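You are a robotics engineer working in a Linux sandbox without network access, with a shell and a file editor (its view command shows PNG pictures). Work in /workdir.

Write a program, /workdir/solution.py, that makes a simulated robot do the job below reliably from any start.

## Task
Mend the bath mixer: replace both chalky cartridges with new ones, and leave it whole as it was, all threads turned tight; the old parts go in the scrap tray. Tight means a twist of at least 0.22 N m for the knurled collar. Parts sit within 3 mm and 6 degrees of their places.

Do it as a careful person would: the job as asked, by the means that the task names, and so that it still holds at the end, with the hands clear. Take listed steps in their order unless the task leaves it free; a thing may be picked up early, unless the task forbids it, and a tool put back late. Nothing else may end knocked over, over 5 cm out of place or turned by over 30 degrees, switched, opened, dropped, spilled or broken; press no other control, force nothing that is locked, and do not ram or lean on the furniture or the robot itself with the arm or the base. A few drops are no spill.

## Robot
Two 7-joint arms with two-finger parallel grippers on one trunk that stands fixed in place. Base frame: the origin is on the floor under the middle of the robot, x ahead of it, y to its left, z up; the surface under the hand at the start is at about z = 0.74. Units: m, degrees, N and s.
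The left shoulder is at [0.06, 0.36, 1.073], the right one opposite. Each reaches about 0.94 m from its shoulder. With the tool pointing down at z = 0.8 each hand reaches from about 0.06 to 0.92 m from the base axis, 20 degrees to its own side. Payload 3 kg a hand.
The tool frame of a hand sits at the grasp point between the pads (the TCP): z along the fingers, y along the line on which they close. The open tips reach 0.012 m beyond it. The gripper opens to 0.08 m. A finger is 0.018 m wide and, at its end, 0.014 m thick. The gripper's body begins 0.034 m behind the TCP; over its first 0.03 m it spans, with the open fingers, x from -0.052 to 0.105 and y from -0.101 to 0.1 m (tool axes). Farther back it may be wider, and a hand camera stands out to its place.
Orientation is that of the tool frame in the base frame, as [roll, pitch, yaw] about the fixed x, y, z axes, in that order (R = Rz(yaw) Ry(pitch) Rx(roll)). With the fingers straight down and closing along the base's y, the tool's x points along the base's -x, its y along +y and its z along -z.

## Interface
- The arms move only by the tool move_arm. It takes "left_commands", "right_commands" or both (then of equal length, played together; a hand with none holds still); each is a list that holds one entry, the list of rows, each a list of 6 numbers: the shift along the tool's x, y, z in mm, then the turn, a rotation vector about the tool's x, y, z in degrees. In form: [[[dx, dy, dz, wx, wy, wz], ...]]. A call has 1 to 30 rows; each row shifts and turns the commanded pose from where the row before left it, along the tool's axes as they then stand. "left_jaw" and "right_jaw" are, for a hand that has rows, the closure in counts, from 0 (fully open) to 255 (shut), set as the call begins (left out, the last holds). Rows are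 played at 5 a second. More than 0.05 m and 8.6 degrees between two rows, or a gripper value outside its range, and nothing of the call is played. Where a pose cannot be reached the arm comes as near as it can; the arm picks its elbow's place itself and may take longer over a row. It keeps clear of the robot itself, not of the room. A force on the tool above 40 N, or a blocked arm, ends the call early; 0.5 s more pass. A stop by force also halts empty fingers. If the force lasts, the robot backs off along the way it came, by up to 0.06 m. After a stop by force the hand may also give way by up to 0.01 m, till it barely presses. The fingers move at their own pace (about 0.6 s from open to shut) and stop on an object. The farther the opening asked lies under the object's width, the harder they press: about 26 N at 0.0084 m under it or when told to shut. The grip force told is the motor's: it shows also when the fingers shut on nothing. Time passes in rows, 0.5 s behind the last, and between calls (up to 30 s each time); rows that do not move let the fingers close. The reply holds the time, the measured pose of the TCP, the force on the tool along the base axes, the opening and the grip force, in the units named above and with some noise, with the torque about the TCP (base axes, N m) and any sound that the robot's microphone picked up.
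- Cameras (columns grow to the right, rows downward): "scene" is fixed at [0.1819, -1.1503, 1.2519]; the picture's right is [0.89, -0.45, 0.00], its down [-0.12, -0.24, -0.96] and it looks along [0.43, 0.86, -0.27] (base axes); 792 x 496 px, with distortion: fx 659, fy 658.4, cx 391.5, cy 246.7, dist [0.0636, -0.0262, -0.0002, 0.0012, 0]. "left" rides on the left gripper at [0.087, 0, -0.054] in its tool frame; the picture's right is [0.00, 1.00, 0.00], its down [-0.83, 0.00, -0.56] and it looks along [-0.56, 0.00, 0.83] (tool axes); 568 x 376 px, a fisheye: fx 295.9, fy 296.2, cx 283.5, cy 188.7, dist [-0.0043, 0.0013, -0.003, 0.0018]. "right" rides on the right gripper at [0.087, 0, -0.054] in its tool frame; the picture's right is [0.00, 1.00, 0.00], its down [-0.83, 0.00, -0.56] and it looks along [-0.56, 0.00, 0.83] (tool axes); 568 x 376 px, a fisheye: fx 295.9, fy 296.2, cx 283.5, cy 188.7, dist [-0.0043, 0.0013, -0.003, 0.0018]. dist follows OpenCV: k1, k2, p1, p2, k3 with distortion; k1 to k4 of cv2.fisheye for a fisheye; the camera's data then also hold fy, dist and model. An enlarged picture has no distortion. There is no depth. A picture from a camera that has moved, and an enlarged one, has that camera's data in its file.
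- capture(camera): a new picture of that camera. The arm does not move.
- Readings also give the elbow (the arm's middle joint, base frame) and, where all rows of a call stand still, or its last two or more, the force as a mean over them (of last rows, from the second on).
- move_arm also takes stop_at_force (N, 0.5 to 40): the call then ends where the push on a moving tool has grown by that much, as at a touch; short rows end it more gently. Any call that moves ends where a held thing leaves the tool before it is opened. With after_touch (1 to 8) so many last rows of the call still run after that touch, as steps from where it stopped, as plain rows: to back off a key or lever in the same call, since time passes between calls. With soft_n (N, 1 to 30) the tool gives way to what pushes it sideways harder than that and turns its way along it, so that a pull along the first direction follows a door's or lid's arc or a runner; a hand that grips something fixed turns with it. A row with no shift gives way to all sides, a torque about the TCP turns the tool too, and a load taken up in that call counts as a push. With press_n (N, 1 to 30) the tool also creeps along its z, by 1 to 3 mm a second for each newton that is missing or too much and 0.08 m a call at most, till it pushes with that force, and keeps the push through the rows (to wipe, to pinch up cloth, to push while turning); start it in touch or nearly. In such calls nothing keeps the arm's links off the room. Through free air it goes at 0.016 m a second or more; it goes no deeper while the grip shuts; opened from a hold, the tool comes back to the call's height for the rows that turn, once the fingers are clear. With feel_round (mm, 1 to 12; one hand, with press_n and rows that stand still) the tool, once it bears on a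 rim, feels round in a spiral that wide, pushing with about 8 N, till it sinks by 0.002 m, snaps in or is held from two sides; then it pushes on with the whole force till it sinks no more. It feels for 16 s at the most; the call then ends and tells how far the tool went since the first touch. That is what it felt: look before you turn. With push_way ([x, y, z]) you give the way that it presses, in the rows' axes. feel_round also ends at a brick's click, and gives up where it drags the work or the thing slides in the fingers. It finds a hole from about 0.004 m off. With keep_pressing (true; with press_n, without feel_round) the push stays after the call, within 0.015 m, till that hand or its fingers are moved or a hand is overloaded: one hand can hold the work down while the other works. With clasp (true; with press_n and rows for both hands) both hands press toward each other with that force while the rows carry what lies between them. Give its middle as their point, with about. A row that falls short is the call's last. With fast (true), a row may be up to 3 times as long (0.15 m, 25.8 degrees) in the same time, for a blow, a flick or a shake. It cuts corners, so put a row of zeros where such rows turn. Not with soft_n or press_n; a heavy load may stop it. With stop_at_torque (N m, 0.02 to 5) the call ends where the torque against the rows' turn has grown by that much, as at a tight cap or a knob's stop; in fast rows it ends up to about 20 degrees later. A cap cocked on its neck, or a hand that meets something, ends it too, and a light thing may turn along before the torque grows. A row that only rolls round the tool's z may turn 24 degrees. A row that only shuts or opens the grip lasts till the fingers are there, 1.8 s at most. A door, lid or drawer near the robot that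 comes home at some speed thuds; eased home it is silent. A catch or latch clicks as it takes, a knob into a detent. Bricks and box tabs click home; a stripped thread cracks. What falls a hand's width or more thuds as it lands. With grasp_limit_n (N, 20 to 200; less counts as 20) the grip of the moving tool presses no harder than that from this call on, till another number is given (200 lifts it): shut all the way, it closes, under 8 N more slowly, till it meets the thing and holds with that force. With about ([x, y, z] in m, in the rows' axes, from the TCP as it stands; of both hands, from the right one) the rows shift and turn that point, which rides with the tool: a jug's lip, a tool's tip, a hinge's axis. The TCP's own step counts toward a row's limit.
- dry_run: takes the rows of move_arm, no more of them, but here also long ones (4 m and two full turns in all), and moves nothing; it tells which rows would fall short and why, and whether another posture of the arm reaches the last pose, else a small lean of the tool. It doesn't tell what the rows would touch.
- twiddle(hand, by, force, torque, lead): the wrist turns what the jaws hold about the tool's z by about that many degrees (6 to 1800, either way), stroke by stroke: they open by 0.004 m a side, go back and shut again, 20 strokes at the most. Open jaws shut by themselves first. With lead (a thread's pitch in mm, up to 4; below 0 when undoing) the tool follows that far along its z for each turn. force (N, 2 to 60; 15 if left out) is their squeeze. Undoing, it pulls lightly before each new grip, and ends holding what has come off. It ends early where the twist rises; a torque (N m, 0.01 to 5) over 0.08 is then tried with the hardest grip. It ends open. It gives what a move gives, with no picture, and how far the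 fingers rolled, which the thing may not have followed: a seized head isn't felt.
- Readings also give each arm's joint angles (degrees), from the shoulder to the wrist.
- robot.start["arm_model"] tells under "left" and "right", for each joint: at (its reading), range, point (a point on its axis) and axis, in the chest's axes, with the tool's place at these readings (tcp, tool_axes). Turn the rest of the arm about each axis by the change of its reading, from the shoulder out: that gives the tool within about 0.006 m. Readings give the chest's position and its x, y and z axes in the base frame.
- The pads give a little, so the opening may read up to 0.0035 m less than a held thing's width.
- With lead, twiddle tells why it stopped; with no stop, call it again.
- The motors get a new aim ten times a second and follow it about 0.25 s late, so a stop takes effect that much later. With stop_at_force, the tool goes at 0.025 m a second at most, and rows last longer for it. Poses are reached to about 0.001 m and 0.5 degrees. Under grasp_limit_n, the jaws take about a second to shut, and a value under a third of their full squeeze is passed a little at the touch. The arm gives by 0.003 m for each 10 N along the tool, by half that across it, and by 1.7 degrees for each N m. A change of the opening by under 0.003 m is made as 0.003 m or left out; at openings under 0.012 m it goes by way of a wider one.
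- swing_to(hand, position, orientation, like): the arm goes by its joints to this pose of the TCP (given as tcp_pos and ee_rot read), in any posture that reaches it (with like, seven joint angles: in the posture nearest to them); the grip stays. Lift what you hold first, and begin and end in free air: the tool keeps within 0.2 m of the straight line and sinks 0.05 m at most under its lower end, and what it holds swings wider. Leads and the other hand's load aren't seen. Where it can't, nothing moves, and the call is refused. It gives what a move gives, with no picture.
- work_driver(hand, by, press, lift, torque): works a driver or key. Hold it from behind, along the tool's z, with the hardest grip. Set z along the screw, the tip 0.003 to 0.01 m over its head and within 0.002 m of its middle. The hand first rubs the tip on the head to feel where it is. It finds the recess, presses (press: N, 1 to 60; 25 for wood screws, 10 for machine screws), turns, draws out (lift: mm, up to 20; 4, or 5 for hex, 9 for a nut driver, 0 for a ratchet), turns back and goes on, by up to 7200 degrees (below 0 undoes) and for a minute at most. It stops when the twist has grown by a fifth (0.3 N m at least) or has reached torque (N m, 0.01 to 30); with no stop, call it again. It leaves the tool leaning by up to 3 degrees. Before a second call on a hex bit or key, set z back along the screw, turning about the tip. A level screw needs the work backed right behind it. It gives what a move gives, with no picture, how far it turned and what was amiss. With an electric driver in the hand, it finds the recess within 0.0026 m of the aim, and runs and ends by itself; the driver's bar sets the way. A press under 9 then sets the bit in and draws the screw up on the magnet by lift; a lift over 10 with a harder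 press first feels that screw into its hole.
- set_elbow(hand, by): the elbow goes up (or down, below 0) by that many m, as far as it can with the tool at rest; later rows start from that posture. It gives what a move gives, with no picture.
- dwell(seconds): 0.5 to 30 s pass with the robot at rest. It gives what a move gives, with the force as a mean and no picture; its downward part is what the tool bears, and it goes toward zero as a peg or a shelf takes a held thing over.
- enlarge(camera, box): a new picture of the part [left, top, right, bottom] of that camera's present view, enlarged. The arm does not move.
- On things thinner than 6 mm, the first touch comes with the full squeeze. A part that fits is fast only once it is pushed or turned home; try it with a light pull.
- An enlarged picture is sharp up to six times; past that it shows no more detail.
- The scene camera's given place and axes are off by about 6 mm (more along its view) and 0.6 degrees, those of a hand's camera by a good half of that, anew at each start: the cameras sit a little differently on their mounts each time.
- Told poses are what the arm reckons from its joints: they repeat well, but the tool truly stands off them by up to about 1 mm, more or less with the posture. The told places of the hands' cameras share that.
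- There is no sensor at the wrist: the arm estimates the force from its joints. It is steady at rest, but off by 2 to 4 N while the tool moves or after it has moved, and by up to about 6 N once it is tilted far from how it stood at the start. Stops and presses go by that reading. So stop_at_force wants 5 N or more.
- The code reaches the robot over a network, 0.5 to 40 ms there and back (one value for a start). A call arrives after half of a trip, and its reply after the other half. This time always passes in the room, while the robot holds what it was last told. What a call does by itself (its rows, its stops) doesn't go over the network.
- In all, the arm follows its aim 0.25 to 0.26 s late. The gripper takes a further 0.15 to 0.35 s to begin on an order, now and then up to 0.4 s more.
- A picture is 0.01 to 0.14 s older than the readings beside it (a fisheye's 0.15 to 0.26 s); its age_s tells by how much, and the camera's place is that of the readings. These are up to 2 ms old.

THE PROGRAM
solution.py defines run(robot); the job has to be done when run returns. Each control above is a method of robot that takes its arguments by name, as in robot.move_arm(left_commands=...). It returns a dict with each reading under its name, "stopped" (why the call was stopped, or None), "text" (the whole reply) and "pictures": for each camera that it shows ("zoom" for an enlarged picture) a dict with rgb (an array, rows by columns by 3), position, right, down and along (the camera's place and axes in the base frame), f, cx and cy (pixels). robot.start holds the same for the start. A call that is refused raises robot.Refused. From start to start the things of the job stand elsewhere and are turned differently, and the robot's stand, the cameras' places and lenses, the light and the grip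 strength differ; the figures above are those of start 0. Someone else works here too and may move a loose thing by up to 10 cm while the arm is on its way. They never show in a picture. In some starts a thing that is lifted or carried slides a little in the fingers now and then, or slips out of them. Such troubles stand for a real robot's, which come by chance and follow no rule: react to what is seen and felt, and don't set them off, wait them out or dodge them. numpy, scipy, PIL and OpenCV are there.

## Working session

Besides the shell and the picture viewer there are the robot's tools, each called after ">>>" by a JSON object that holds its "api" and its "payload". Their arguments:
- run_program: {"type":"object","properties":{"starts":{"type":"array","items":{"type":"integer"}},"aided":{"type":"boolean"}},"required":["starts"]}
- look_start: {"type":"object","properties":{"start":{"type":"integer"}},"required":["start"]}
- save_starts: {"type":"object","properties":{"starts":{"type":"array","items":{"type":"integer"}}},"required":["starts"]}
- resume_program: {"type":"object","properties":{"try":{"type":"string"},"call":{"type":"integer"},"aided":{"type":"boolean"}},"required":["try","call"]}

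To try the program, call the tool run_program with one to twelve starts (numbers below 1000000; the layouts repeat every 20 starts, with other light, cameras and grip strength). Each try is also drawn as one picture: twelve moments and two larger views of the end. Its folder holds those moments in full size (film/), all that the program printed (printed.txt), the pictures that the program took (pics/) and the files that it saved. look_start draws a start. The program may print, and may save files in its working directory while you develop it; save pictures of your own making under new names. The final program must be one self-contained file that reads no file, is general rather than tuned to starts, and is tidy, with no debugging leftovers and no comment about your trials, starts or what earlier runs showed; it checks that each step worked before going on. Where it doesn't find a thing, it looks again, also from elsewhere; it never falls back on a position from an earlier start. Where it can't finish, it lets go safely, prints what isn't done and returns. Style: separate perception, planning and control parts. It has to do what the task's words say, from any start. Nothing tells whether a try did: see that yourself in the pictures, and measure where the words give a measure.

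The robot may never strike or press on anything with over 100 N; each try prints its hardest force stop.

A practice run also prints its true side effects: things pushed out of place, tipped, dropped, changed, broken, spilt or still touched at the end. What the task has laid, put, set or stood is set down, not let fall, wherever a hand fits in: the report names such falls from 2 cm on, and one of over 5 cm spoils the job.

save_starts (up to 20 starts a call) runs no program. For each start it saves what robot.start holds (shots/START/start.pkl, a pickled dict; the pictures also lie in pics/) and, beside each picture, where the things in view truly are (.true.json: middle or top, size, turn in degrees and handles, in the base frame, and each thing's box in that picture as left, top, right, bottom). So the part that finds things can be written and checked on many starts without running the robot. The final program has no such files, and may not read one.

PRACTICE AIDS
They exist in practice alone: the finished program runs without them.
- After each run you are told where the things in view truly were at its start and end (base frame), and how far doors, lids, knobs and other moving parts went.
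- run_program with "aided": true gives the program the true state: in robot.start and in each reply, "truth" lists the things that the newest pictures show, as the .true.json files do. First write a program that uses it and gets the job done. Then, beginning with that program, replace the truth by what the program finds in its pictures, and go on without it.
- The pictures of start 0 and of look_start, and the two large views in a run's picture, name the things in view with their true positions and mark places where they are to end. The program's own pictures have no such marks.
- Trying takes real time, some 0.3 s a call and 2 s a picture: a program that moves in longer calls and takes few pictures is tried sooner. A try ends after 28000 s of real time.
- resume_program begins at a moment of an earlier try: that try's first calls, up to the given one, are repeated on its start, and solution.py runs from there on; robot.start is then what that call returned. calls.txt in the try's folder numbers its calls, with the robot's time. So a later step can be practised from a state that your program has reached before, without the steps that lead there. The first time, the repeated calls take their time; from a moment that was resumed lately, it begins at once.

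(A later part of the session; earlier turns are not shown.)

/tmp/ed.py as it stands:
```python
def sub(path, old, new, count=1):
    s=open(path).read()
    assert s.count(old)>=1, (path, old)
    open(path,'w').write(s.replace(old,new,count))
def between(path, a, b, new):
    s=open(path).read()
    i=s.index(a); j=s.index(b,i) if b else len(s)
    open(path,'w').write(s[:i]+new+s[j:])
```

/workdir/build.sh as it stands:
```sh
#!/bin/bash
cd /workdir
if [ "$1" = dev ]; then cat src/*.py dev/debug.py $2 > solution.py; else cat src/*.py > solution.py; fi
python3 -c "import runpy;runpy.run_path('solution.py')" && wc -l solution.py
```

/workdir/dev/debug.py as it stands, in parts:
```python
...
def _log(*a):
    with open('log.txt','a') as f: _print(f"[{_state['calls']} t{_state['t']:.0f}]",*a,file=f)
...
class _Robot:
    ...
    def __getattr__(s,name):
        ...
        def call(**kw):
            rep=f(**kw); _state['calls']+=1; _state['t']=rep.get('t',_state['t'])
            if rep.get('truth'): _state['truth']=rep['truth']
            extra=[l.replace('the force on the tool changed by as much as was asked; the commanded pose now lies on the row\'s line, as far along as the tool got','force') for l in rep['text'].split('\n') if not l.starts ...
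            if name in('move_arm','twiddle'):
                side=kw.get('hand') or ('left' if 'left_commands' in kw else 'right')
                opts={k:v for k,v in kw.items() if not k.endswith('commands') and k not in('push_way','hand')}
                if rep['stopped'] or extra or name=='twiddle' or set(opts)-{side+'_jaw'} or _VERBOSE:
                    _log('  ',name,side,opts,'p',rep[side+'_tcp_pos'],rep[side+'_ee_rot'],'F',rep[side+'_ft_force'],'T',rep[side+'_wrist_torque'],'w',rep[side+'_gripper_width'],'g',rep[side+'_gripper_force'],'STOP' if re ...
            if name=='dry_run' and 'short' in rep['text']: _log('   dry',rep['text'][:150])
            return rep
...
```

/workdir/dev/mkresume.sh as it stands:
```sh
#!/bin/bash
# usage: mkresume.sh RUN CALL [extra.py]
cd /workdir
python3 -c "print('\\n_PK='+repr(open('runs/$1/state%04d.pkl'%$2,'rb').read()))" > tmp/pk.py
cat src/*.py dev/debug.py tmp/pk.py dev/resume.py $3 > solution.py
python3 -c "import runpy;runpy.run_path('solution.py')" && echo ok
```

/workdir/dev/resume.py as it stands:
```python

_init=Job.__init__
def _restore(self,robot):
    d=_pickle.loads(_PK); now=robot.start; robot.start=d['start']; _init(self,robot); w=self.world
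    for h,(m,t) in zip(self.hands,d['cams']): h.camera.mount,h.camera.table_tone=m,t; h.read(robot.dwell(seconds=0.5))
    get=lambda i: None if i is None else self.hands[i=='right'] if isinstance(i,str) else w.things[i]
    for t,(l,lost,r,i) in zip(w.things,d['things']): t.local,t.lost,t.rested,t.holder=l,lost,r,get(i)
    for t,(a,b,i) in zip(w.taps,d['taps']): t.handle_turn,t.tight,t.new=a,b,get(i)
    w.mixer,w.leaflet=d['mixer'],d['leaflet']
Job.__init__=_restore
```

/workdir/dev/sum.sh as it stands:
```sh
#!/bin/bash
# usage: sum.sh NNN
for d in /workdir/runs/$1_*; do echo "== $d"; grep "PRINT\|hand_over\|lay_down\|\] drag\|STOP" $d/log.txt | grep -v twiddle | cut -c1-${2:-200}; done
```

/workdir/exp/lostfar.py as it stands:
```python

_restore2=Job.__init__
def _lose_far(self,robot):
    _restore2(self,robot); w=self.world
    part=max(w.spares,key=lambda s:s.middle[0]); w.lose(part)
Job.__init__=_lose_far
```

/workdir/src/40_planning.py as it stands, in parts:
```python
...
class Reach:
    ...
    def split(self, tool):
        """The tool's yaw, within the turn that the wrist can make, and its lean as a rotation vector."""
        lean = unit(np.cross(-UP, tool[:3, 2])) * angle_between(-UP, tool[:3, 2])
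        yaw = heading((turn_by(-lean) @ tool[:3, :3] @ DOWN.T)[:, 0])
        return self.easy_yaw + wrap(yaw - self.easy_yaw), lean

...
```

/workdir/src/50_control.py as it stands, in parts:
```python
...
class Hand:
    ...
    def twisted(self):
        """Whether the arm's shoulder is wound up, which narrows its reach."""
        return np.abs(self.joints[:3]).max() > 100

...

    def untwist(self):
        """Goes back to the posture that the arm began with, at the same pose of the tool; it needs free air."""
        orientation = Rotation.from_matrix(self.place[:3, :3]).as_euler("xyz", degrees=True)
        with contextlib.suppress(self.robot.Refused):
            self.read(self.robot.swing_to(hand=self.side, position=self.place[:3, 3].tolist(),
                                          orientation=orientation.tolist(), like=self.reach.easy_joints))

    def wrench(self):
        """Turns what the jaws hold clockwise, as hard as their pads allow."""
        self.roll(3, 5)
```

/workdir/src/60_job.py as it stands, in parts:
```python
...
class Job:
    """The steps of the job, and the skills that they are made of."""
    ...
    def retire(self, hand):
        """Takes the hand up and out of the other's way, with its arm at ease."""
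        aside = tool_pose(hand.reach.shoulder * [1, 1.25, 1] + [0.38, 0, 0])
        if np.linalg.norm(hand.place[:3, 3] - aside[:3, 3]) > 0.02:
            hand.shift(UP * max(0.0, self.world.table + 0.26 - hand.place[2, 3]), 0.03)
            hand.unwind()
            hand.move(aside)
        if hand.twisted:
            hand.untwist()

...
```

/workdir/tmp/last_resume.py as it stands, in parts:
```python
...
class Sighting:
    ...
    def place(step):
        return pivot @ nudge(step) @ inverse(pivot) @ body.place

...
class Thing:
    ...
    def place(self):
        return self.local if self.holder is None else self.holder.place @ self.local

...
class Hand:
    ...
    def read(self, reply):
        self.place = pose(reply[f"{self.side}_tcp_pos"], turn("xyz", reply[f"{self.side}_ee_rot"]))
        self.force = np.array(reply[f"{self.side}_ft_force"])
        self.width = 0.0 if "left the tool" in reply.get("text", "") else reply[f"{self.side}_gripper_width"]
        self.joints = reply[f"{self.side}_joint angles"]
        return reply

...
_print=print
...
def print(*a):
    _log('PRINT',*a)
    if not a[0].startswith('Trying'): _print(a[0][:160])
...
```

```bash
cd /workdir && awk -F'[][ ]' '$2>=430 && $2<=800' runs/049_start564/log.txt | grep -v "fit[0-9]\|  lost\|take_stock\|move_arm\|release" | cut -c1-170 | awk '/dry/{n++; if(n%6!=1) next} {print}' | head -70; ls runs/049_start564/film; grep -c . runs/049_start564/calls.txt; grep swing runs/049_start564/calls.txt
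```

```text
[437 t1446] plan ['new cartridge']
[440 t1453]    -> right [ 0.4798 -0.22    0.7825] yaw 0 lean 0 0.0425 0.042 None
[440 t1453] pick ['new cartridge']
[451 t1469]    dry right hand would fall short: row 2, 3 (row 2: joint 1 at its end (1 is at the shoulder); short by 0.024 m and 0.0 degrees; another posture of the arm 
[460 t1471] stand ['right', 'new cartridge']
[470 t1483] plan ['new cartridge']
[473 t1488]    -> right [ 0.48   -0.2203  0.7825] yaw 0 lean 0 0.0425 0.042 None
[473 t1488] pick ['new cartridge']
[484 t1505]    dry right hand would fall short: row 2, 3 (row 2: joint 1 at its end (1 is at the shoulder); short by 0.027 m and 0.0 degrees; another posture of the arm 
[493 t1507] stand ['right', 'new cartridge']
[503 t1518] plan ['new cartridge']
[506 t1523]    -> right [ 0.4798 -0.2197  0.7825] yaw 0 lean 0 0.0425 0.042 None
[506 t1523] pick ['new cartridge']
[517 t1540]    dry right hand would fall short: row 2, 3 (row 2: joint 1 at its end (1 is at the shoulder); short by 0.026 m and 0.0 degrees; another posture of the arm 
[526 t1542] stand ['right', 'new cartridge']
[536 t1554] plan ['new cartridge']
[539 t1559]    -> right [ 0.4801 -0.2203  0.7825] yaw 0 lean 0 0.0425 0.042 None
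[539 t1559] pick ['new cartridge']
[550 t1575]    dry right hand would fall short: row 2, 3 (row 2: joint 1 at its end (1 is at the shoulder); short by 0.024 m and 0.0 degrees; another posture of the arm 
[559 t1577] stand ['right', 'new cartridge']
[569 t1589] plan ['new cartridge']
[572 t1594]    -> right [ 0.48   -0.2204  0.7825] yaw 0 lean 0 0.0425 0.042 None
[572 t1594] pick ['new cartridge']
[584 t1611]    dry right hand would fall short: row 2, 3 (row 2: joint 1 at its end (1 is at the shoulder); short by 0.024 m and 0.0 degrees; another posture of the arm 
[591 t1613] PRINT Trying again, as the new cartridge slipped out.
[591 t1613] find_again ['new cartridge']
[597 t1619] plan ['new cartridge']
[600 t1623]    -> right [ 0.4797 -0.2278  0.7825] yaw 30 lean 0 0.0425 0.042 None
[600 t1623] pick ['new cartridge']
[612 t1640]    dry right hand would fall short: row 2, 3 (row 2: joint 1 at its end (1 is at the shoulder); short by 0.025 m and 2.0 degrees; another posture of the arm 
[619 t1642] PRINT Trying again, as the new cartridge slipped out.
[619 t1642] find_again ['new cartridge']
[625 t1648] plan ['new cartridge']
[628 t1652]    -> right [ 0.4768 -0.2278  0.7825] yaw 30 lean 0 0.0425 0.042 None
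[628 t1652] pick ['new cartridge']
[640 t1669]    dry right hand would fall short: row 2, 3 (row 2: joint 1 at its end (1 is at the shoulder); short by 0.025 m and 2.0 degrees; another posture of the arm 
[651 t1673] stand ['right', 'new cartridge']
[660 t1684] plan ['new cartridge']
[663 t1688]    -> right [ 0.4795 -0.22    0.7825] yaw 0 lean 0 0.0425 0.042 None
[663 t1688] pick ['new cartridge']
[674 t1705]    dry right hand would fall short: row 2, 3 (row 2: joint 1 at its end (1 is at the shoulder); short by 0.024 m and 0.0 degrees; another posture of the arm 
[683 t1707] stand ['right', 'new cartridge']
[693 t1718] plan ['new cartridge']
[696 t1723]    -> right [ 0.4805 -0.2201  0.7825] yaw 0 lean 0 0.0425 0.042 None
[696 t1723] pick ['new cartridge']
[708 t1740]    dry right hand would fall short: row 2, 3 (row 2: joint 1 at its end (1 is at the shoulder); short by 0.023 m and 0.0 degrees; another posture of the arm 
[717 t1742] stand ['right', 'new cartridge']
[727 t1753] plan ['new cartridge']
[730 t1758]    -> right [ 0.4797 -0.2193  0.7825] yaw 0 lean 0 0.0425 0.042 None
[730 t1758] pick ['new cartridge']
[742 t1776]    dry right hand would fall short: row 2, 3 (row 2: joint 1 at its end (1 is at the shoulder); short by 0.023 m and 0.0 degrees; another posture of the arm 
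[751 t1777] stand ['right', 'new cartridge']
[761 t1790] PRINT Taking stock, as the new cartridge did not get to its place.
[761 t1790] plan ['new cartridge']
[764 t1794]    -> right [ 0.4796 -0.2203  0.7825] yaw 0 lean 0 0.0425 0.042 None
[764 t1794] pick ['new cartridge']
[776 t1812]    dry right hand would fall short: row 2, 3 (row 2: joint 1 at its end (1 is at the shoulder); short by 0.026 m and 0.0 degrees; another posture of the arm 
[785 t1814] stand ['right', 'new cartridge']
[794 t1824] plan ['new cartridge']
[797 t1829]    -> right [ 0.4799 -0.2204  0.7825] yaw 0 lean 0 0.0425 0.042 None
[797 t1829] pick ['new cartridge']
00_0s.png
01_53s.png
02_104s.png
03_150s.png
04_239s.png
05_429s.png
06_753s.png
07_1046s.png
08_1288s.png
09_1506s.png
10_1851s.png
11_2148s.png
1480
747 1354.1 s swing_to
```

```bash
cd /workdir && cat > exp/probe_twist.py <<'EOF'

def run(robot):
    job=Job(robot); h=job.hands[1]
    def show(tag): _print(tag,np.round(h.place[:3,3],3),h.joints)
    show('start'); _print('left',job.hands[0].joints, job.hands[0].place[:3,3])
    hu=h.untwist; h.untwist=lambda: _print('would untwist')
    job.retire(h); show('retired')
    o=Rotation.from_matrix(h.place[:3,:3]).as_euler("xyz",degrees=True)
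    try:
        r=h.read(robot.swing_to(hand='right',position=h.place[:3,3].tolist(),orientation=o.tolist(),like=h.reach.easy_joints)); _print(r['text'][:200])
    except robot.Refused as e: _print('REFUSED',str(e)[:400])
    show('swung')
EOF
dev/mkresume.sh 048_start564 315 exp/probe_twist.py
```

```text
ok
```

>>> {"api": "resume_program", "payload": {"try": "049_start564", "call": 490}}

```text
start 564: the program ran to its end; ended at 1058 s after 5 calls; force stops 0; side effects: none; picture: runs/050_start564/film.png
truly, at the start (base frame, m): brass cartridge middle [0.795, 0.141, 0.772], turned 57.0 degrees; hot tap handle middle [0.73, 0.145, 0.863], turned -90.0 degrees; brass cartridge middle [0.602, 0.247, 0.772], turned -115.0 degrees; cold tap handle middle [0.73, -0.005, 0.863], turned -90.0 degrees; knurled collar middle [0.73, 0.145, 0.821], turned -90.0 degrees; knurled collar middle [0.73, -0.005, 0.821], turned -90.0 degrees; chalky cartridge middle [0.73, 0.145, 0.832], turned -90.0 degrees; chalky cartridge middle [0.73, -0.005, 0.832], turned -90.0 degrees; scrap tray top [0.735, -0.216, 0.744], turned -75.0 degrees; spares block middle [0.74, 0.34, 0.749], turned -90.0 degrees; scrap tray middle [0.735, -0.216, 0.752], turned -75.0 degrees; leaflet middle [0.955, 0.17, 0.873], turned -94.0 degrees
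truly, at the end (base frame, m): brass cartridge middle [0.479, -0.22, 0.772], turned 147.0 degrees; hot tap handle middle [0.5, 0.2, 0.757], turned -135.0 degrees; brass cartridge middle [0.602, 0.247, 0.772], turned -115.0 degrees; cold tap handle middle [0.539, -0.079, 0.757], turned -45.0 degrees; knurled collar middle [0.521, 0.319, 0.75], turned -28.0 degrees; knurled collar middle [0.42, -0.08, 0.75], turned -145.0 degrees; chalky cartridge middle [0.713, -0.222, 0.776], turned -122.0 degrees; chalky cartridge middle [0.756, -0.213, 0.776], turned -90.0 degrees; scrap tray top [0.735, -0.216, 0.744], turned -75.0 degrees
start [ 0.481 -0.22   0.842] [132.3, -21.0, -119.9, 145.8, -37.7, 29.2, 44.5]
left [-9.6, -27.7, -3.6, 146.4, -1.6, 61.5, -11.8] [0.4392 0.4504 1.0715]
retired [ 0.44  -0.449  1.073] [51.8, -51.8, -54.8, 143.2, -41.4, 77.1, 21.8]
t: 1057.6
left_tcp_pos: [0.4392, 0.4506, 1.0715]
left_ee_rot: [-179.7, -0.2, -179.8]
left_ft_force: [2.5, -0.2, 0.5]
left_wrist_torque: [-0.02, 0.51, 0.0]
left_gripper_width: 0.0422
left_gripper_force
swung [ 0.44  -0.449  1.073] [-19.6, -27.9, 6.1, 146.4, 2.9, 61.4, -15.6]
```

```bash
cd /workdir && python3 - <<'EOF'
import sys; sys.path.insert(0,'/tmp')
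from ed import *
sub('/workdir/dev/debug.py',"            if name=='dry_run' and 'short'","""            if name in('move_arm','swing_to'):
                side=kw.get('hand') or ('left' if 'left_commands' in kw else 'right')
                with open('joints.txt','a') as jf: _print(_state['calls'],name,side,*rep[side+'_tcp_pos'],*rep[side+'_joint angles'],file=jf)
                if name=='swing_to': _log('   swing',side,rep[side+'_joint angles'])
            if name=='dry_run' and 'short'""")
p='/workdir/src/50_control.py'
sub(p,'''        """Whether the arm's shoulder is wound up, which narrows its reach."""
        return np.abs(self.joints[:3]).max() > 100''','''        """Whether the upper arm has rolled far from how it began, which narrows the arm's reach."""
        return abs(self.joints[2] - self.reach.easy_joints[2]) > 30''')
EOF
./build.sh dev; cat exp/drops.py | head -40
```

```text
2289 solution.py

# forced drops, to practise the recovery
_rng=np.random.default_rng(); _drop={'at':None,'p':0.45}
_close=Job.close_on
def _close_on(self,hold,part):
    _close(self,hold,part); _drop['job']=self
    _drop['at']=_rng.uniform(0.03,0.4) if _rng.random()<_drop['p']/(1+3*_drop.get(part,0)) else None
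Job.close_on=_close_on
_play=Hand.play
def _p(self,rows,opening=None,**o):
    job=_drop.get('job')
    if job and _drop['at'] is not None and job.world.held_by(self) and opening is None and not o:
        d=np.cumsum([np.linalg.norm(r[:3])*MM for r in rows])
        if d[-1]>_drop['at'] and d[-1]>0.015:
            k=int(np.searchsorted(d,_drop['at'])); _drop['at']=None
            if k: _play(self,rows[:k])
            part=job.world.held_by(self)[0]; _log('DROP',part.name,part.place[:3,3]); _drop[part]=_drop.get(part,0)+1
            _play(self,rows[k:k+1],self.width+0.006); self.set_jaws(0.0)
            return 'dropped'
        _drop['at']=max(0,_drop['at']-d[-1])
    return _play(self,rows,opening,**o)
Hand.play=_p
def _tighten(self,tap): tap.tight=True
Job.tighten=_tighten
Tap.bears.__defaults__=(None,)
_bears=Tap.bears
Tap.bears=lambda s,part,highest=None: _bears(s,part,highest or (part.kind.rest+2*MM if part else None))
```

>>> {"api": "run_program", "payload": {"starts": [604,611]}}

```text
start 604: the program ran to its end; ended at 1474 s after 675 calls; force stops 0; side effects: none; picture: runs/051_start604/film.png
truly, at the start (base frame, m): brass cartridge middle [0.795, 0.141, 0.772], turned 57.0 degrees; hot tap handle middle [0.73, 0.145, 0.863], turned -90.0 degrees; brass cartridge middle [0.602, 0.247, 0.772], turned -115.0 degrees; cold tap handle middle [0.73, -0.005, 0.863], turned -90.0 degrees; knurled collar middle [0.73, 0.145, 0.821], turned -90.0 degrees; knurled collar middle [0.73, -0.005, 0.821], turned -90.0 degrees; chalky cartridge middle [0.73, 0.145, 0.832], turned -90.0 degrees; chalky cartridge middle [0.73, -0.005, 0.832], turned -90.0 degrees; scrap tray top [0.735, -0.216, 0.744], turned -75.0 degrees; scrap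 tray middle [0.735, -0.216, 0.752], turned -75.0 degrees; spares block middle [0.74, 0.34, 0.749], turned -90.0 degrees
truly, at the end (base frame, m): brass cartridge middle [0.729, -0.005, 0.832], turned 86.0 degrees; hot tap handle middle [0.73, 0.145, 0.862], turned -90.0 degrees; brass cartridge middle [0.73, 0.145, 0.832], turned -116.0 degrees; cold tap handle middle [0.73, -0.004, 0.862], turned -90.0 degrees; knurled collar middle [0.73, 0.145, 0.821], turned -41.0 degrees; knurled collar middle [0.73, -0.005, 0.821], turned -175.0 degrees; chalky cartridge middle [0.761, -0.209, 0.776], turned -119.0 degrees; chalky cartridge middle [0.714, -0.228, 0.776], turned -90.0 degrees; scrap tray top [0.735, -0.216, 0.744], turned -75.0 degrees
The mixer is mended.

start 611: the program ran to its end; ended at 1424 s after 664 calls; force stops 0; side effects: none; picture: runs/051_start611/film.png
truly, at the start (base frame, m): brass cartridge middle [0.56, 0.26, 0.772], turned 158.0 degrees; hot tap handle middle [0.68, 0.095, 0.863], turned -90.0 degrees; brass cartridge middle [0.68, 0.194, 0.772], turned 77.0 degrees; cold tap handle middle [0.68, -0.055, 0.863], turned -90.0 degrees; knurled collar middle [0.68, 0.095, 0.821], turned -90.0 degrees; knurled collar middle [0.68, -0.055, 0.821], turned -90.0 degrees; chalky cartridge middle [0.68, 0.095, 0.832], turned -90.0 degrees; chalky cartridge middle [0.68, -0.055, 0.832], turned -90.0 degrees; scrap tray top [0.601, -0.221, 0.744], turned -118.0 degrees; scrap tray middle [0.601, -0.221, 0.752], turned -118.0 degrees; spares block middle [0.69, 0.29, 0.749], turned -90.0 degrees
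truly, at the end (base frame, m): brass cartridge middle [0.68, 0.095, 0.832], turned 158.0 degrees; hot tap handle middle [0.68, 0.095, 0.862], turned -90.0 degrees; brass cartridge middle [0.68, -0.055, 0.832], turned 32.0 degrees; cold tap handle middle [0.68, -0.055, 0.862], turned -89.0 degrees; knurled collar middle [0.68, 0.095, 0.821], turned 125.0 degrees; knurled collar middle [0.68, -0.055, 0.821], turned -169.0 degrees; chalky cartridge middle [0.58, -0.209, 0.776], turned -105.0 degrees; chalky cartridge middle [0.626, -0.233, 0.776], turned -105.0 degrees; scrap tray top [0.602, -0.221, 0.744], turned -117.0 degrees; scrap tray middle [0.602, -0.221, 0.752], turned -117.0 degrees; spares block middle [0.69, 0.29, 0.749], turned -90.0 degrees
The mixer is mended.
```

```bash
cd /workdir; dev/sum.sh 051; grep -c swing runs/051_*/log.txt; grep swing runs/051_*/log.txt | cut -c1-150; python3 - <<'EOF'
import numpy as np,glob
for f in sorted(glob.glob('/workdir/runs/051_*/joints.txt')):
    L=[l.split() for l in open(f)]
    for s in('left','right'):
        A=np.array([[float(x) for x in l[3:]] for l in L if l[2]==s])
        print(f[-20:],s,len(A),'min',A[:,3:].min(0),'max',A[:,3:].max(0))
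        m=np.abs(A[:,:3]-[0.44,0.45*(1 if s=='left' else -1),1.073]).max(1)<0.02
        print('   aside j3',A[m][:,5].round().tolist())
        print('   j3 pct',np.percentile(np.abs(A[:,5]),[50,75,90,99]))
EOF
```

```text
== /workdir/runs/051_start604
[675 t1474] PRINT The mixer is mended.
== /workdir/runs/051_start611
[664 t1424] PRINT The mixer is mended.
runs/051_start604/log.txt:0
runs/051_start611/log.txt:1
runs/051_start611/log.txt:[399 t830]    swing left [-4.9, -28.3, -7.7, 146.5, -4.4, 61.5, -9.4]
_start604/joints.txt left 264 min [ -47.9  -32.8  -16.1   59.9  -55.2   12.2 -107.8] max [ 30.2  62.8  61.6 146.5  21.2  70.4 110.6]
   aside j3 [-7.0, 26.0, 32.0, -4.0, -13.0, -16.0, -16.0]
   j3 pct [ 3.3   10.15  35.64  42.611]
_start604/joints.txt right 214 min [ -11.5  -29.7  -21.2   60.6  -46.3   12.3 -193.9] max [ 44.3  62.2  37.2 146.4   9.5  92.2  83.7]
   aside j3 [-12.0, -11.0, -10.0, -21.0, -2.0, -6.0, -6.0]
   j3 pct [ 7.95  10.8   16.04  31.822]
_start611/joints.txt left 281 min [ -47.7  -32.7  -21.4   54.4  -51.1   11.9 -191.9] max [ 45.9  66.4  52.8 146.7  18.3  71.9  80.4]
   aside j3 [31.0, -20.0, -21.0, -8.0, -1.0, 0.0]
   j3 pct [12.9  15.8  37.3  46.12]
_start611/joints.txt right 190 min [  -9.8  -28.7  -15.9   89.4  -47.4    4.3 -199. ] max [ 25.7  46.1  45.2 158.6   2.4  77.1  81.8]
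   aside j3 [-14.0, -13.0, -16.0, -5.0, -6.0, -6.0]
   j3 pct [11.    16.85  24.01  34.243]
```

```bash
cd /workdir && dev/mkresume.sh 048_start564 315 exp/lostfar.py
```

```text
ok
```

>>> {"api": "resume_program", "payload": {"try": "047_start564", "call": 330}}

```text
start 564: the program ran to its end; ended at 1892 s after 592 calls; force stops 0; side effects: none; picture: runs/052_start564/film.png
truly, at the start (base frame, m): brass cartridge middle [0.795, 0.141, 0.772], turned 57.0 degrees; hot tap handle middle [0.73, 0.145, 0.863], turned -90.0 degrees; brass cartridge middle [0.602, 0.247, 0.772], turned -115.0 degrees; cold tap handle middle [0.73, -0.005, 0.863], turned -90.0 degrees; knurled collar middle [0.73, 0.145, 0.821], turned -90.0 degrees; knurled collar middle [0.73, -0.005, 0.821], turned -90.0 degrees; chalky cartridge middle [0.73, 0.145, 0.832], turned -90.0 degrees; chalky cartridge middle [0.73, -0.005, 0.832], turned -90.0 degrees; scrap tray top [0.735, -0.216, 0.744], turned -75.0 degrees; spares block middle [0.74, 0.34, 0.749], turned -90.0 degrees; scrap tray middle [0.735, -0.216, 0.752], turned -75.0 degrees; leaflet middle [0.955, 0.17, 0.873], turned -94.0 degrees
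truly, at the end (base frame, m): brass cartridge middle [0.73, -0.005, 0.832], turned 74.0 degrees; hot tap handle middle [0.73, 0.145, 0.862], turned -90.0 degrees; brass cartridge middle [0.729, 0.145, 0.832], turned -116.0 degrees; cold tap handle middle [0.731, -0.005, 0.862], turned 0.0 degrees; knurled collar middle [0.73, 0.145, 0.821], turned -24.0 degrees; knurled collar middle [0.73, -0.005, 0.821], turned -149.0 degrees; chalky cartridge middle [0.713, -0.222, 0.776], turned -122.0 degrees; chalky cartridge middle [0.756, -0.213, 0.776], turned -90.0 degrees; scrap tray top [0.735, -0.216, 0.744], turned -75.0 degrees
The mixer is mended.
```

```bash
cd /workdir && dev/sum.sh 052 160; grep swing runs/052_*/log.txt | cut -c1-120; ./build.sh && awk 'length>120' solution.py | wc -l; grep -n -i "debug\|_log\|runs/\|truth\|start [0-9]\|open(" solution.py; python3 -m pyflakes solution.py 2>/dev/null; diff -r src_bak_047 src; cp solution.py final_053.py; cp -r src src_bak_053; md5sum solution.py
```

```text
== /workdir/runs/052_start564
[12 t730] drag ['new cartridge']
[32 t781] drag ['new cartridge']
[53 t820] drag ['new cartridge']
[83 t882] lay_down ['left', 'new cartridge']
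[89 t898]    move_arm left {'stop_at_force': 6} p [0.3796, 0.1821, 0.764] [-171.4, 0.3, -177.5] F [-0.3, 0.8, 1.0] T [-0.26, 0.26, -0.07] w 0.0632 g 33.7 STOP [
[106 t931]    move_arm left {} p [0.3723, 0.1993, 0.7754] [180.0, -0.1, -92.5] F [0.2, 0.7, 1.8] T [-0.1, 0.08, -0.04] w 0.0 g 26.9 STOP ['stopped in row 6 (lef
[106 t931] PRINT Trying again, as the new cartridge slipped out.
[365 t1443]    move_arm left {} p [0.5208, 0.3192, 0.7978] [179.7, 0.2, 179.7] F [0.9, -0.6, -1.9] T [-0.03, 0.28, -0.12] w 0.0294 g 0.1 STOP ['stopped in row 2
[365 t1443] PRINT Trying again, as the hot collar slipped out.
[592 t1892] PRINT The mixer is mended.
[157 t1036]    swing right [-29.3, -36.9, 54.6, 161.9, 49.5, 20.4, -13.7]
[209 t1109]    swing right [-19.7, -28.1, 6.2, 146.3, 3.0, 61.9, -15.7]
2214 solution.py
0
diff -r src_bak_047/40_planning.py src/40_planning.py
141c141
<         return np.vstack([apply(tool, hand_skin(round(opening / MM))), joint.skin(10 * MM)])
---
>         return np.vstack([apply(tool, hand_skin(round(min(opening, FULL_OPENING) / MM))), joint.skin(10 * MM)])
225,229c225,227
<     def drags(self, hand, part):
<         """The ways in which a fingertip on top of the part can draw it toward the open, the best first."""
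<         others, skin = self.world.bodies([part]), part.body.skin(2 * MM)
<         relief, top = Relief(others), skin[skin[:, 2] > skin[:, 2].max() - MM].mean(axis=0)
<         ways = np.array([turn("z", angle)[:, 0] * DRAG for angle in range(0, 360, 20)])
---
>     def ways_out(self, part):
>         """The ways in which the part can be drawn, each with the room that a drag wins if more follow that way."""
>         others, skin = self.world.bodies([part]), part.body.skin(3 * MM)
234,237c232,244
<         gains = room(part.middle + ways) - room(part.middle) - 0.3 * ways[:, 0]
<         ways = [(gain, way) for gain, way in zip(gains, ways)
<                 if gain > 5 * MM and room(np.linspace(skin, skin + way, 4)[1:]).min() > -2 * MM]
<         options = []
---
>         for angle in range(0, 360, 10):
>             way, gains = turn("z", angle)[:, 0] * DRAG, []
>             for count in range(1, 5):
>                 if room(skin + way * (count - np.arange(3) / 3)[:, None, None]).min() < -2 * MM:
>                     break
>                 gains.append((room(part.middle + count * way) - room(part.middle)) / count - 0.3 * way[0])
>             if max(gains, default=0) > 3 * MM:
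>                 yield max(gains), way
> 
>     def drags(self, hand, part):
>         """The ways in which a fingertip on top of the part can draw it toward the open, the best first."""
>         relief, skin = Relief(self.world.bodies([part])), part.body.skin(2 * MM)
>         top, ways, options = skin[skin[:, 2] > skin[:, 2].max() - MM].mean(axis=0), list(self.ways_out(part)), []
242,245c249,250
<             cost = self.crowding(hand, tool, opening, relief) + self.misgiving(tool)
<             if cost < np.inf:
<                 options += [(cost + hand.reach.strain(tool) - gain / (5 * MM), Hold(hand, tool, None, opening, way))
<                             for gain, way in ways]
---
>             cost = self.crowding(hand, tool, opening, relief) + self.misgiving(tool) + hand.reach.strain(tool)
>             options += [(cost - gain / (5 * MM), Hold(hand, tool, None, opening, way)) for gain, way in ways]
diff -r src_bak_047/50_control.py src/50_control.py
37,38c37,38
<         """Whether the arm's shoulder is wound up, which narrows its reach."""
<         return np.abs(self.joints[:3]).max() > 100
---
>         """Whether the upper arm has rolled far from how it began, which narrows the arm's reach."""
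>         return abs(self.joints[2] - self.reach.easy_joints[2]) > 30
diff -r src_bak_047/60_job.py src/60_job.py
163d162
<         width = hold.grasp.width if hold.grasp else hold.opening
165c164
<             puts = (tool for tool, _ in self.planner.meetings(hand, part, grip, width, stage))
---
>             puts = (tool for tool, _ in self.planner.meetings(hand, part, grip, hold.grasp.width, stage))
167c166
<             puts = (place @ inverse(grip) for place in self.planner.puts(hand, part, grip, width, stage))
---
>             puts = (place @ inverse(grip) for place in self.planner.puts(hand, part, grip, hold.grasp.width, stage))
183,190c182,185
<         for hand in hands:
<             stage = self.free_spots(part, [hand], upright=False)
<             for hold in itertools.islice(self.planner.grabs(hand, part), 16):
<                 if self.leads_on(hold, part, stage):
<                     return hold
<         for hand in hands:
<             for hold in itertools.islice(self.planner.drags(hand, part), 16):
<                 if self.can_follow(hand, [lifted(hold.tool, 0.15), hold.tool, shifted(hold.tool, hold.drag)]):
---
>         for find, hand in itertools.product((self.planner.grabs, self.planner.drags), hands):
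>             for hold in itertools.islice(find(hand, part), 16):
>                 onward = UP * 0.1 if hold.drag is None else hold.drag
>                 if self.can_follow(hand, [lifted(hold.tool, 0.15), hold.tool, shifted(hold.tool, onward)]):
364c359
<         goal = self.free_spots(part, [hand], upright=False)
---
>         goal = Goal([lifted(place, 6 * MM) for place in self.free_spots(part, [hand], upright=False).places])
359ff4cde4a725d02b1f2c8eaa811d95  solution.py
```

```bash
cd /workdir && awk '$1>=128 && $1<=212' runs/052_start564/joints.txt | grep right | cut -c1-110 | awk 'NR<=32 || NR>=44'; awk -F'[][ ]' '$2>=120 && $2<=215' runs/052_start564/log.txt | grep -v "fit[0-9]\|  lost\|take_stock\|move_arm" | cut -c1-150
```

```text
128 move_arm right 0.3544 0.1717 0.8189 48.1 31.1 9.2 120.3 103.8 31.4 35.8
130 move_arm right 0.3535 0.1711 0.8192 48.1 31.0 9.3 120.4 103.9 31.4 35.7
131 move_arm right 0.3534 0.1705 0.7576 47.8 39.8 9.0 115.9 108.9 32.3 27.9
132 move_arm right 0.354 0.1712 0.7593 47.8 39.7 9.0 115.9 108.7 32.2 28.2
133 move_arm right 0.3536 0.1707 0.7587 47.8 39.7 9.1 115.9 108.8 32.2 28.1
134 move_arm right 0.3537 0.1707 0.7587 47.8 39.7 9.1 115.9 108.8 32.2 28.1
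135 move_arm right 0.3538 0.1708 0.7788 47.6 36.8 9.5 117.5 107.2 31.8 30.4
139 move_arm right 0.3537 0.1707 0.7959 47.4 34.3 9.8 118.8 105.7 31.4 32.5
140 move_arm right 0.4713 -0.2122 0.8294 89.4 29.9 -55.0 141.5 151.5 7.9 -99.9
141 move_arm right 0.478 -0.22 0.8283 94.7 36.4 -58.9 141.7 152.1 9.9 -100.2
142 move_arm right 0.4771 -0.22 0.8267 96.5 38.2 -59.9 142.3 152.3 11.2 -98.7
145 move_arm right 0.476 -0.22 0.7921 96.5 47.7 -56.1 141.0 151.5 14.8 -88.0
146 move_arm right 0.4767 -0.2199 0.7907 96.4 48.0 -55.9 140.8 151.6 15.0 -88.0
147 move_arm right 0.4768 -0.2197 0.7895 96.3 48.3 -55.8 140.7 151.7 15.1 -87.9
148 move_arm right 0.4768 -0.2197 0.7895 97.0 49.0 -56.1 140.9 151.0 15.4 -86.5
149 move_arm right 0.4771 -0.2192 0.7902 96.9 48.7 -56.1 140.8 150.6 15.3 -86.3
151 move_arm right 0.4772 -0.2192 0.7902 96.9 48.7 -56.1 140.8 150.7 15.3 -86.3
152 move_arm right 0.4769 -0.2195 0.8197 99.1 43.4 -59.7 142.4 146.7 12.1 -86.3
153 move_arm right 0.4771 -0.2199 0.8499 101.7 37.3 -63.6 143.5 142.3 8.2 -86.3
155 move_arm right 0.4769 -0.2193 0.9997 151.3 8.3 -117.6 138.4 139.0 -20.9 -104.6
156 move_arm right 0.4717 -0.2625 1.0134 164.5 7.5 -143.4 133.5 162.9 -26.7 -140.8
157 swing_to right 0.4715 -0.2625 1.0136 -29.3 -36.9 54.6 161.9 49.5 20.4 -13.7
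159 move_arm right 0.4805 -0.2199 0.9496 -52.3 -20.4 72.1 145.3 27.7 44.7 -1.8
160 move_arm right 0.4806 -0.2186 0.9496 -52.3 -20.0 72.1 145.1 27.8 44.9 -1.8
162 move_arm right 0.4808 -0.2199 0.8429 -97.1 -19.6 121.3 146.3 37.3 28.1 -8.1
164 move_arm right 0.4807 -0.2199 0.8429 -97.0 -19.6 121.2 146.3 37.3 28.1 -8.1
165 move_arm right 0.4806 -0.2193 0.7832 -109.7 -29.4 136.9 142.3 53.2 25.0 -19.5
166 move_arm right 0.4808 -0.2196 0.7819 -109.9 -29.6 137.1 142.2 53.4 24.9 -19.6
167 move_arm right 0.4808 -0.2195 0.782 -109.9 -29.6 137.1 142.2 53.4 24.9 -19.6
168 move_arm right 0.4803 -0.22 0.8021 -107.0 -25.9 133.2 143.9 47.7 25.8 -15.6
171 move_arm right 0.4805 -0.2197 0.8187 -103.4 -23.5 128.7 144.8 43.7 27.0 -12.7
172 move_arm right 0.7301 -0.0049 0.8821 -125.9 -60.0 136.9 66.8 39.8 67.8 11.2
186 move_arm right 0.7305 -0.0056 0.8562 -127.0 -61.5 139.1 67.1 39.6 65.1 11.1
187 move_arm right 0.7305 -0.0057 0.8544 -127.1 -61.7 139.2 67.0 39.7 65.0 11.0
188 move_arm right 0.7306 -0.0057 0.8526 -127.1 -61.8 139.2 66.9 39.8 64.9 11.0
189 move_arm right 0.7305 -0.0056 0.8493 -127.2 -62.1 139.3 66.9 39.9 64.7 10.9
190 move_arm right 0.7306 -0.0055 0.8479 -127.2 -62.2 139.3 66.9 40.0 64.6 10.9
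191 move_arm right 0.7307 -0.0055 0.8461 -127.3 -62.4 139.4 66.7 40.1 64.6 10.8
192 move_arm right 0.7305 -0.0056 0.8447 -127.3 -62.6 139.4 66.7 40.2 64.4 10.8
193 move_arm right 0.7306 -0.0054 0.8426 -127.3 -62.7 139.4 66.7 40.3 64.2 10.8
194 move_arm right 0.7306 -0.0057 0.842 -127.2 -62.7 139.4 67.0 40.4 63.9 10.7
195 move_arm right 0.7306 -0.0057 0.842 -127.1 -62.7 139.4 67.0 40.4 63.9 10.7
196 move_arm right 0.7305 -0.0056 0.8419 -127.0 -62.7 139.3 67.1 40.4 63.8 10.7
197 move_arm right 0.7305 -0.0056 0.8418 -126.9 -62.6 139.3 67.4 40.5 63.4 10.6
198 move_arm right 0.7305 -0.0055 0.8418 -126.9 -62.7 139.3 67.4 40.6 63.4 10.6
199 move_arm right 0.7305 -0.0055 0.8417 -126.8 -62.6 139.3 67.6 40.6 63.3 10.5
200 move_arm right 0.7305 -0.0054 0.8414 -126.8 -62.6 139.3 67.6 40.7 63.2 10.5
201 move_arm right 0.7307 -0.0055 0.8406 -126.9 -62.7 139.3 67.5 40.7 63.1 10.5
202 move_arm right 0.7307 -0.0055 0.8406 -127.0 -63.1 139.0 66.7 40.6 64.2 10.9
203 move_arm right 0.7306 -0.0048 0.8411 -126.9 -63.1 139.0 66.7 40.6 64.3 11.0
204 move_arm right 0.7304 -0.005 0.8713 -126.1 -60.7 137.4 67.0 40.0 66.7 11.1
205 move_arm right 0.7309 -0.0046 0.9006 -126.5 -58.1 137.8 66.5 37.8 68.8 12.0
207 move_arm right 0.7312 -0.005 1.0008 -126.5 -53.4 133.7 60.5 36.2 79.3 13.6
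208 move_arm right 0.439 -0.4487 1.0734 -132.3 47.8 127.7 143.7 -37.5 74.5 18.6
209 swing_to right 0.4388 -0.4487 1.0732 -19.7 -28.1 6.2 146.3 3.0 61.9 -15.7
[122 t973]    -> right [0.3542 0.1707 0.7585] yaw -77 lean 50 0.0425 0.042 None
[122 t973] pick ['new cartridge']
[144 t1014] stand ['right', 'new cartridge']
[150 t1021] release ['right', 'new cartridge']
[154 t1027] plan ['new cartridge']
[157 t1036]    swing right [-29.3, -36.9, 54.6, 161.9, 49.5, 20.4, -13.7]
[158 t1036]    -> right [ 0.4805 -0.2195  0.7825] yaw 0 lean 0 0.0425 0.042 None
[158 t1036] pick ['new cartridge']
[170 t1052] fit_on ['right', 'new cartridge', 'cold tap']
[202 t1092] release ['right', 'new cartridge', 'cold tap']
[206 t1097] plan ['new cartridge']
[209 t1109]    swing right [-19.7, -28.1, 6.2, 146.3, 3.0, 61.9, -15.7]
[210 t1109]    -> left [0.596  0.2496 0.7825] yaw 0 lean 0 0.0425 0.042 None
[210 t1109] pick ['new cartridge']
```

```bash
cd /workdir && python3 - <<'EOF'
import sys; sys.path.insert(0,'/tmp')
from ed import *
p='/workdir/src/50_control.py'
between(p,"    def untwist(self):","    def wrench(",'''    def untwist(self, tool):
        """Swings through free air to that pose, in the posture that the arm began with."""
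        orientation = Rotation.from_matrix(tool[:3, :3]).as_euler("xyz", degrees=True)
        with contextlib.suppress(self.robot.Refused):
            self.read(self.robot.swing_to(hand=self.side, position=tool[:3, 3].tolist(),
                                          orientation=orientation.tolist(), like=self.reach.easy_joints))

''')
sub('/workdir/src/60_job.py',"            hand.untwist()","            hand.untwist(aside)")
EOF
cat > exp/probe_twist.py <<'EOF'

def run(robot):
    job=Job(robot); h=job.hands[1]
    def show(tag): _print(tag,np.round(h.place[:3,3],3),h.joints,h.twisted)
    show('start'); job.retire(h); show('retired')
EOF
dev/mkresume.sh 048_start564 315 exp/probe_twist.py; sed -n 480,488p runs/052_start564/calls.txt
```

```text
ok
480 1021.1 s enlarge
481 1023.7 s move_arm
482 1025.2 s move_arm
483 1026.6 s move_arm
484 1026.6 s enlarge
485 1029.0 s move_arm
486 1030.0 s move_arm
487 1036.4 s swing_to
488 1036.7 s dry_run
```

>>> {"api": "resume_program", "payload": {"try": "052_start564", "call": 484}}

```text
start 564: the program ran to its end; ended at 1032 s after 5 calls; force stops 0; side effects: none; picture: runs/053_start564/film.png
truly, at the start (base frame, m): brass cartridge middle [0.795, 0.141, 0.772], turned 57.0 degrees; hot tap handle middle [0.73, 0.145, 0.863], turned -90.0 degrees; brass cartridge middle [0.602, 0.247, 0.772], turned -115.0 degrees; cold tap handle middle [0.73, -0.005, 0.863], turned -90.0 degrees; knurled collar middle [0.73, 0.145, 0.821], turned -90.0 degrees; knurled collar middle [0.73, -0.005, 0.821], turned -90.0 degrees; chalky cartridge middle [0.73, 0.145, 0.832], turned -90.0 degrees; chalky cartridge middle [0.73, -0.005, 0.832], turned -90.0 degrees; scrap tray top [0.735, -0.216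, 0.744], turned -75.0 degrees; spares block middle [0.74, 0.34, 0.749], turned -90.0 degrees; scrap tray middle [0.735, -0.216, 0.752], turned -75.0 degrees; leaflet middle [0.955, 0.17, 0.873], turned -94.0 degrees
truly, at the end (base frame, m): brass cartridge middle [0.482, -0.271, 0.752], turned 1.0 degrees; hot tap handle middle [0.5, 0.2, 0.757], turned -135.0 degrees; brass cartridge middle [0.602, 0.247, 0.772], turned -115.0 degrees; cold tap handle middle [0.539, -0.079, 0.757], turned -45.0 degrees; knurled collar middle [0.521, 0.319, 0.75], turned -28.0 degrees; knurled collar middle [0.42, -0.08, 0.75], turned -145.0 degrees; chalky cartridge middle [0.713, -0.222, 0.776], turned -122.0 degrees; chalky cartridge middle [0.756, -0.213, 0.776], turned -90.0 degrees; scrap tray top [0.735, -0.216, 0.744], turned -75.0 degrees; scrap tray middle [0.735, -0.216, 0.752], turned -75.0 degrees
start [ 0.477 -0.22   0.85 ] [102.1, 37.8, -63.9, 143.6, 142.1, 8.6, -85.5] True
retired [ 0.472 -0.262  1.013] [164.8, 7.4, -143.9, 133.4, 163.4, -26.7, -141.3] True
```

```bash
cd /workdir; tail -8 runs/053_start564/calls.txt; cat runs/053_start564/printed.txt; ls runs/053_start564/film; ls -t runs/053_start564/pics | head -6; cat > exp/probe_twist.py <<'EOF'

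def run(robot):
    job=Job(robot); h=job.hands[1]
    def show(tag): _print(tag,np.round(h.place[:3,3],3),h.joints,h.twisted)
    p=robot.capture(camera='right')['pictures']['right']['rgb']; cv2.imwrite('before.png',p[...,::-1])
    def untwist(tool):
        o=Rotation.from_matrix(tool[:3,:3]).as_euler("xyz",degrees=True)
        try: h.read(robot.swing_to(hand='right',position=tool[:3,3].tolist(),orientation=o.tolist(),like=h.reach.easy_joints))
        except robot.Refused as e: _print('REFUSED',str(e)[:300])
        show('swung')
    h.untwist=untwist
    show('start'); job.retire(h); untwist(h.place); job.retire(h); show('retired')
EOF
dev/mkresume.sh 048_start564 315 exp/probe_twist.py
```

```text
481 1024.0 s move_arm
482 1025.5 s move_arm
483 1027.0 s move_arm
484 1027.0 s enlarge
485 1028.0 s dwell
486 1029.0 s dwell
487 1030.9 s move_arm
488 1031.9 s move_arm
start [ 0.477 -0.22   0.85 ] [102.1, 37.8, -63.9, 143.6, 142.1, 8.6, -85.5] True
retired [ 0.472 -0.262  1.013] [164.8, 7.4, -143.9, 133.4, 163.4, -26.7, -141.3] True
00_724s.png
01_763s.png
02_763s.png
03_804s.png
04_846s.png
05_846s.png
06_892s.png
07_892s.png
08_945s.png
09_995s.png
10_995s.png
11_1032s.png
534_zoom.json
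534_zoom.png
ok
```

>>> {"api": "resume_program", "payload": {"try": "052_start564", "call": 484}}

```text
start 564: the program ran to its end; ended at 1038 s after 7 calls; force stops 0; side effects: none; picture: runs/054_start564/film.png
truly, at the start (base frame, m): brass cartridge middle [0.795, 0.141, 0.772], turned 57.0 degrees; hot tap handle middle [0.73, 0.145, 0.863], turned -90.0 degrees; brass cartridge middle [0.602, 0.247, 0.772], turned -115.0 degrees; cold tap handle middle [0.73, -0.005, 0.863], turned -90.0 degrees; knurled collar middle [0.73, 0.145, 0.821], turned -90.0 degrees; knurled collar middle [0.73, -0.005, 0.821], turned -90.0 degrees; chalky cartridge middle [0.73, 0.145, 0.832], turned -90.0 degrees; chalky cartridge middle [0.73, -0.005, 0.832], turned -90.0 degrees; scrap tray top [0.735, -0.216, 0.744], turned -75.0 degrees; spares block middle [0.74, 0.34, 0.749], turned -90.0 degrees; scrap tray middle [0.735, -0.216, 0.752], turned -75.0 degrees; leaflet middle [0.955, 0.17, 0.873], turned -94.0 degrees
truly, at the end (base frame, m): brass cartridge middle [0.482, -0.271, 0.752], turned 1.0 degrees; hot tap handle middle [0.5, 0.2, 0.757], turned -135.0 degrees; brass cartridge middle [0.602, 0.247, 0.772], turned -115.0 degrees; cold tap handle middle [0.539, -0.079, 0.757], turned -45.0 degrees; knurled collar middle [0.521, 0.319, 0.75], turned -28.0 degrees; knurled collar middle [0.42, -0.08, 0.75], turned -145.0 degrees; chalky cartridge middle [0.713, -0.222, 0.776], turned -122.0 degrees; chalky cartridge middle [0.756, -0.213, 0.776], turned -90.0 degrees; scrap tray top [0.735, -0.216, 0.744], turned -75.0 degrees
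start [ 0.477 -0.22   0.85 ] [102.1, 37.8, -63.9, 143.6, 142.1, 8.6, -85.5] True
swung [ 0.439 -0.45   1.073] [-19.3, -28.0, 5.6, 146.3, 3.0, 61.6, -15.8] False
swung [ 0.44  -0.45   1.073] [-19.2, -27.9, 5.5, 146.3, 3.0, 61.6, -15.8] False
retired [ 0.44  -0.45   1.073] [-19.2, -27.9, 5.5, 146.3, 3.0, 61.6, -15.8] False
```

```bash
cd /workdir && a=$(ls runs/052_start564/pics/*zoom.png | sort -t/ -k4 -n | awk -F/ '{print $NF}' | tr '\n' ' ' | cut -c1-50); python3 - <<'EOF'
import sys; sys.path.insert(0,'/workdir/dev')
import glob,cv2,numpy as np,os
ims=[cv2.imread('/workdir/runs/054_start564/before.png')]
f=sorted(glob.glob('/workdir/runs/054_start564/pics/*zoom.png')); print(f)
if f: ims.append(cv2.imread(f[0]))
H=376; ims=[cv2.resize(i,(int(i.shape[1]*H/i.shape[0]),H)) for i in ims]
cv2.imwrite('/workdir/tmp/a.png',np.hstack(ims))
EOF
awk -F'[][ ]' '$2>=140 && $2<=163' runs/052_start564/log.txt | grep "fit[0-9]\|release\|stand" | cut -c1-170
```

```text
['/workdir/runs/054_start564/pics/535_zoom.png']
[143 t1014]   fit39 check_grip new cartridge sup 0.73 [ 0.4809 -0.2199  0.7782] tilt 0.4 yaw 2 moved [ 0.8 -1.2  0.2] err  0.6s
[144 t1014] stand ['right', 'new cartridge']
[150 t1021]   fit40 check_grip new cartridge sup 0.75 [ 0.4807 -0.2193  0.7416] tilt 0.1 yaw 1 moved [ 0.  -1.  -0.1] err  0.5s
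[150 t1021] release ['right', 'new cartridge']
[154 t1027]   fit41 check new cartridge sup 0.82 [ 0.4805 -0.2195  0.7406] tilt 0.1 yaw -0 moved [-0.2 -0.3  0.6] err  0.4s
[163 t1042]   fit42 check new cartridge sup 0.81 [ 0.4805 -0.2195  0.7406] tilt 0.1 yaw -0 moved [0.  0.1 0.6] err  0.6s
```

View /workdir/tmp/a.png

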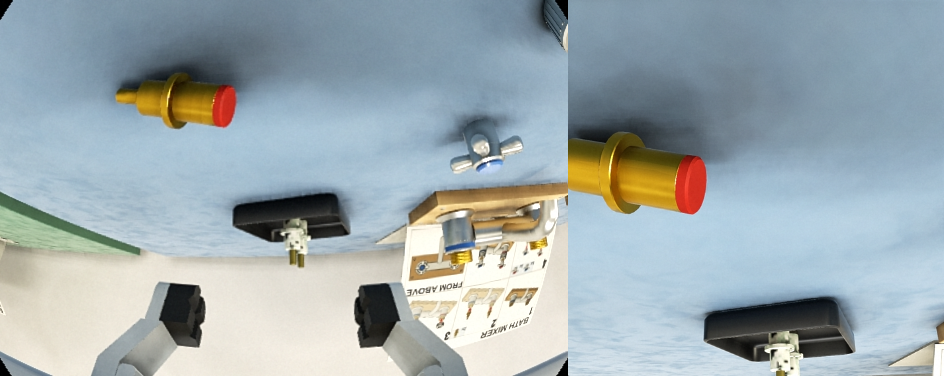

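```bash
cd /workdir && python3 - <<'EOF'
import sys; sys.path.insert(0,'/tmp')
from ed import *
sub('/workdir/src/60_job.py',"        if hand.twisted:\n            hand.untwist(aside)","        for target in (aside, hand.place):\n            if hand.twisted:\n                hand.untwist(target)")
EOF
./build.sh && awk 'length>120' solution.py | wc -l; grep -n -i "debug\|_log\|runs/\|truth\|open(" solution.py; grep -n -A12 "def retire" solution.py; cp solution.py final_055.py; cp -r src src_bak_055; md5sum solution.py
```

```text
2215 solution.py
0
1691:    def retire(self, hand):
1692-        """Takes the hand up and out of the other's way, with its arm at ease."""
1693-        aside = tool_pose(hand.reach.shoulder * [1, 1.25, 1] + [0.38, 0, 0])
1694-        if np.linalg.norm(hand.place[:3, 3] - aside[:3, 3]) > 0.02:
1695-            hand.shift(UP * max(0.0, self.world.table + 0.26 - hand.place[2, 3]), 0.03)
1696-            hand.unwind()
1697-            hand.move(aside)
1698-        for target in (aside, hand.place):
1699-            if hand.twisted:
1700-                hand.untwist(target)
1701-
1702-    def other(self, hand):
1703-        return self.hands[hand is self.hands[0]]
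f28f24c3dab23f9e7343d624dc4d4987  solution.py
```

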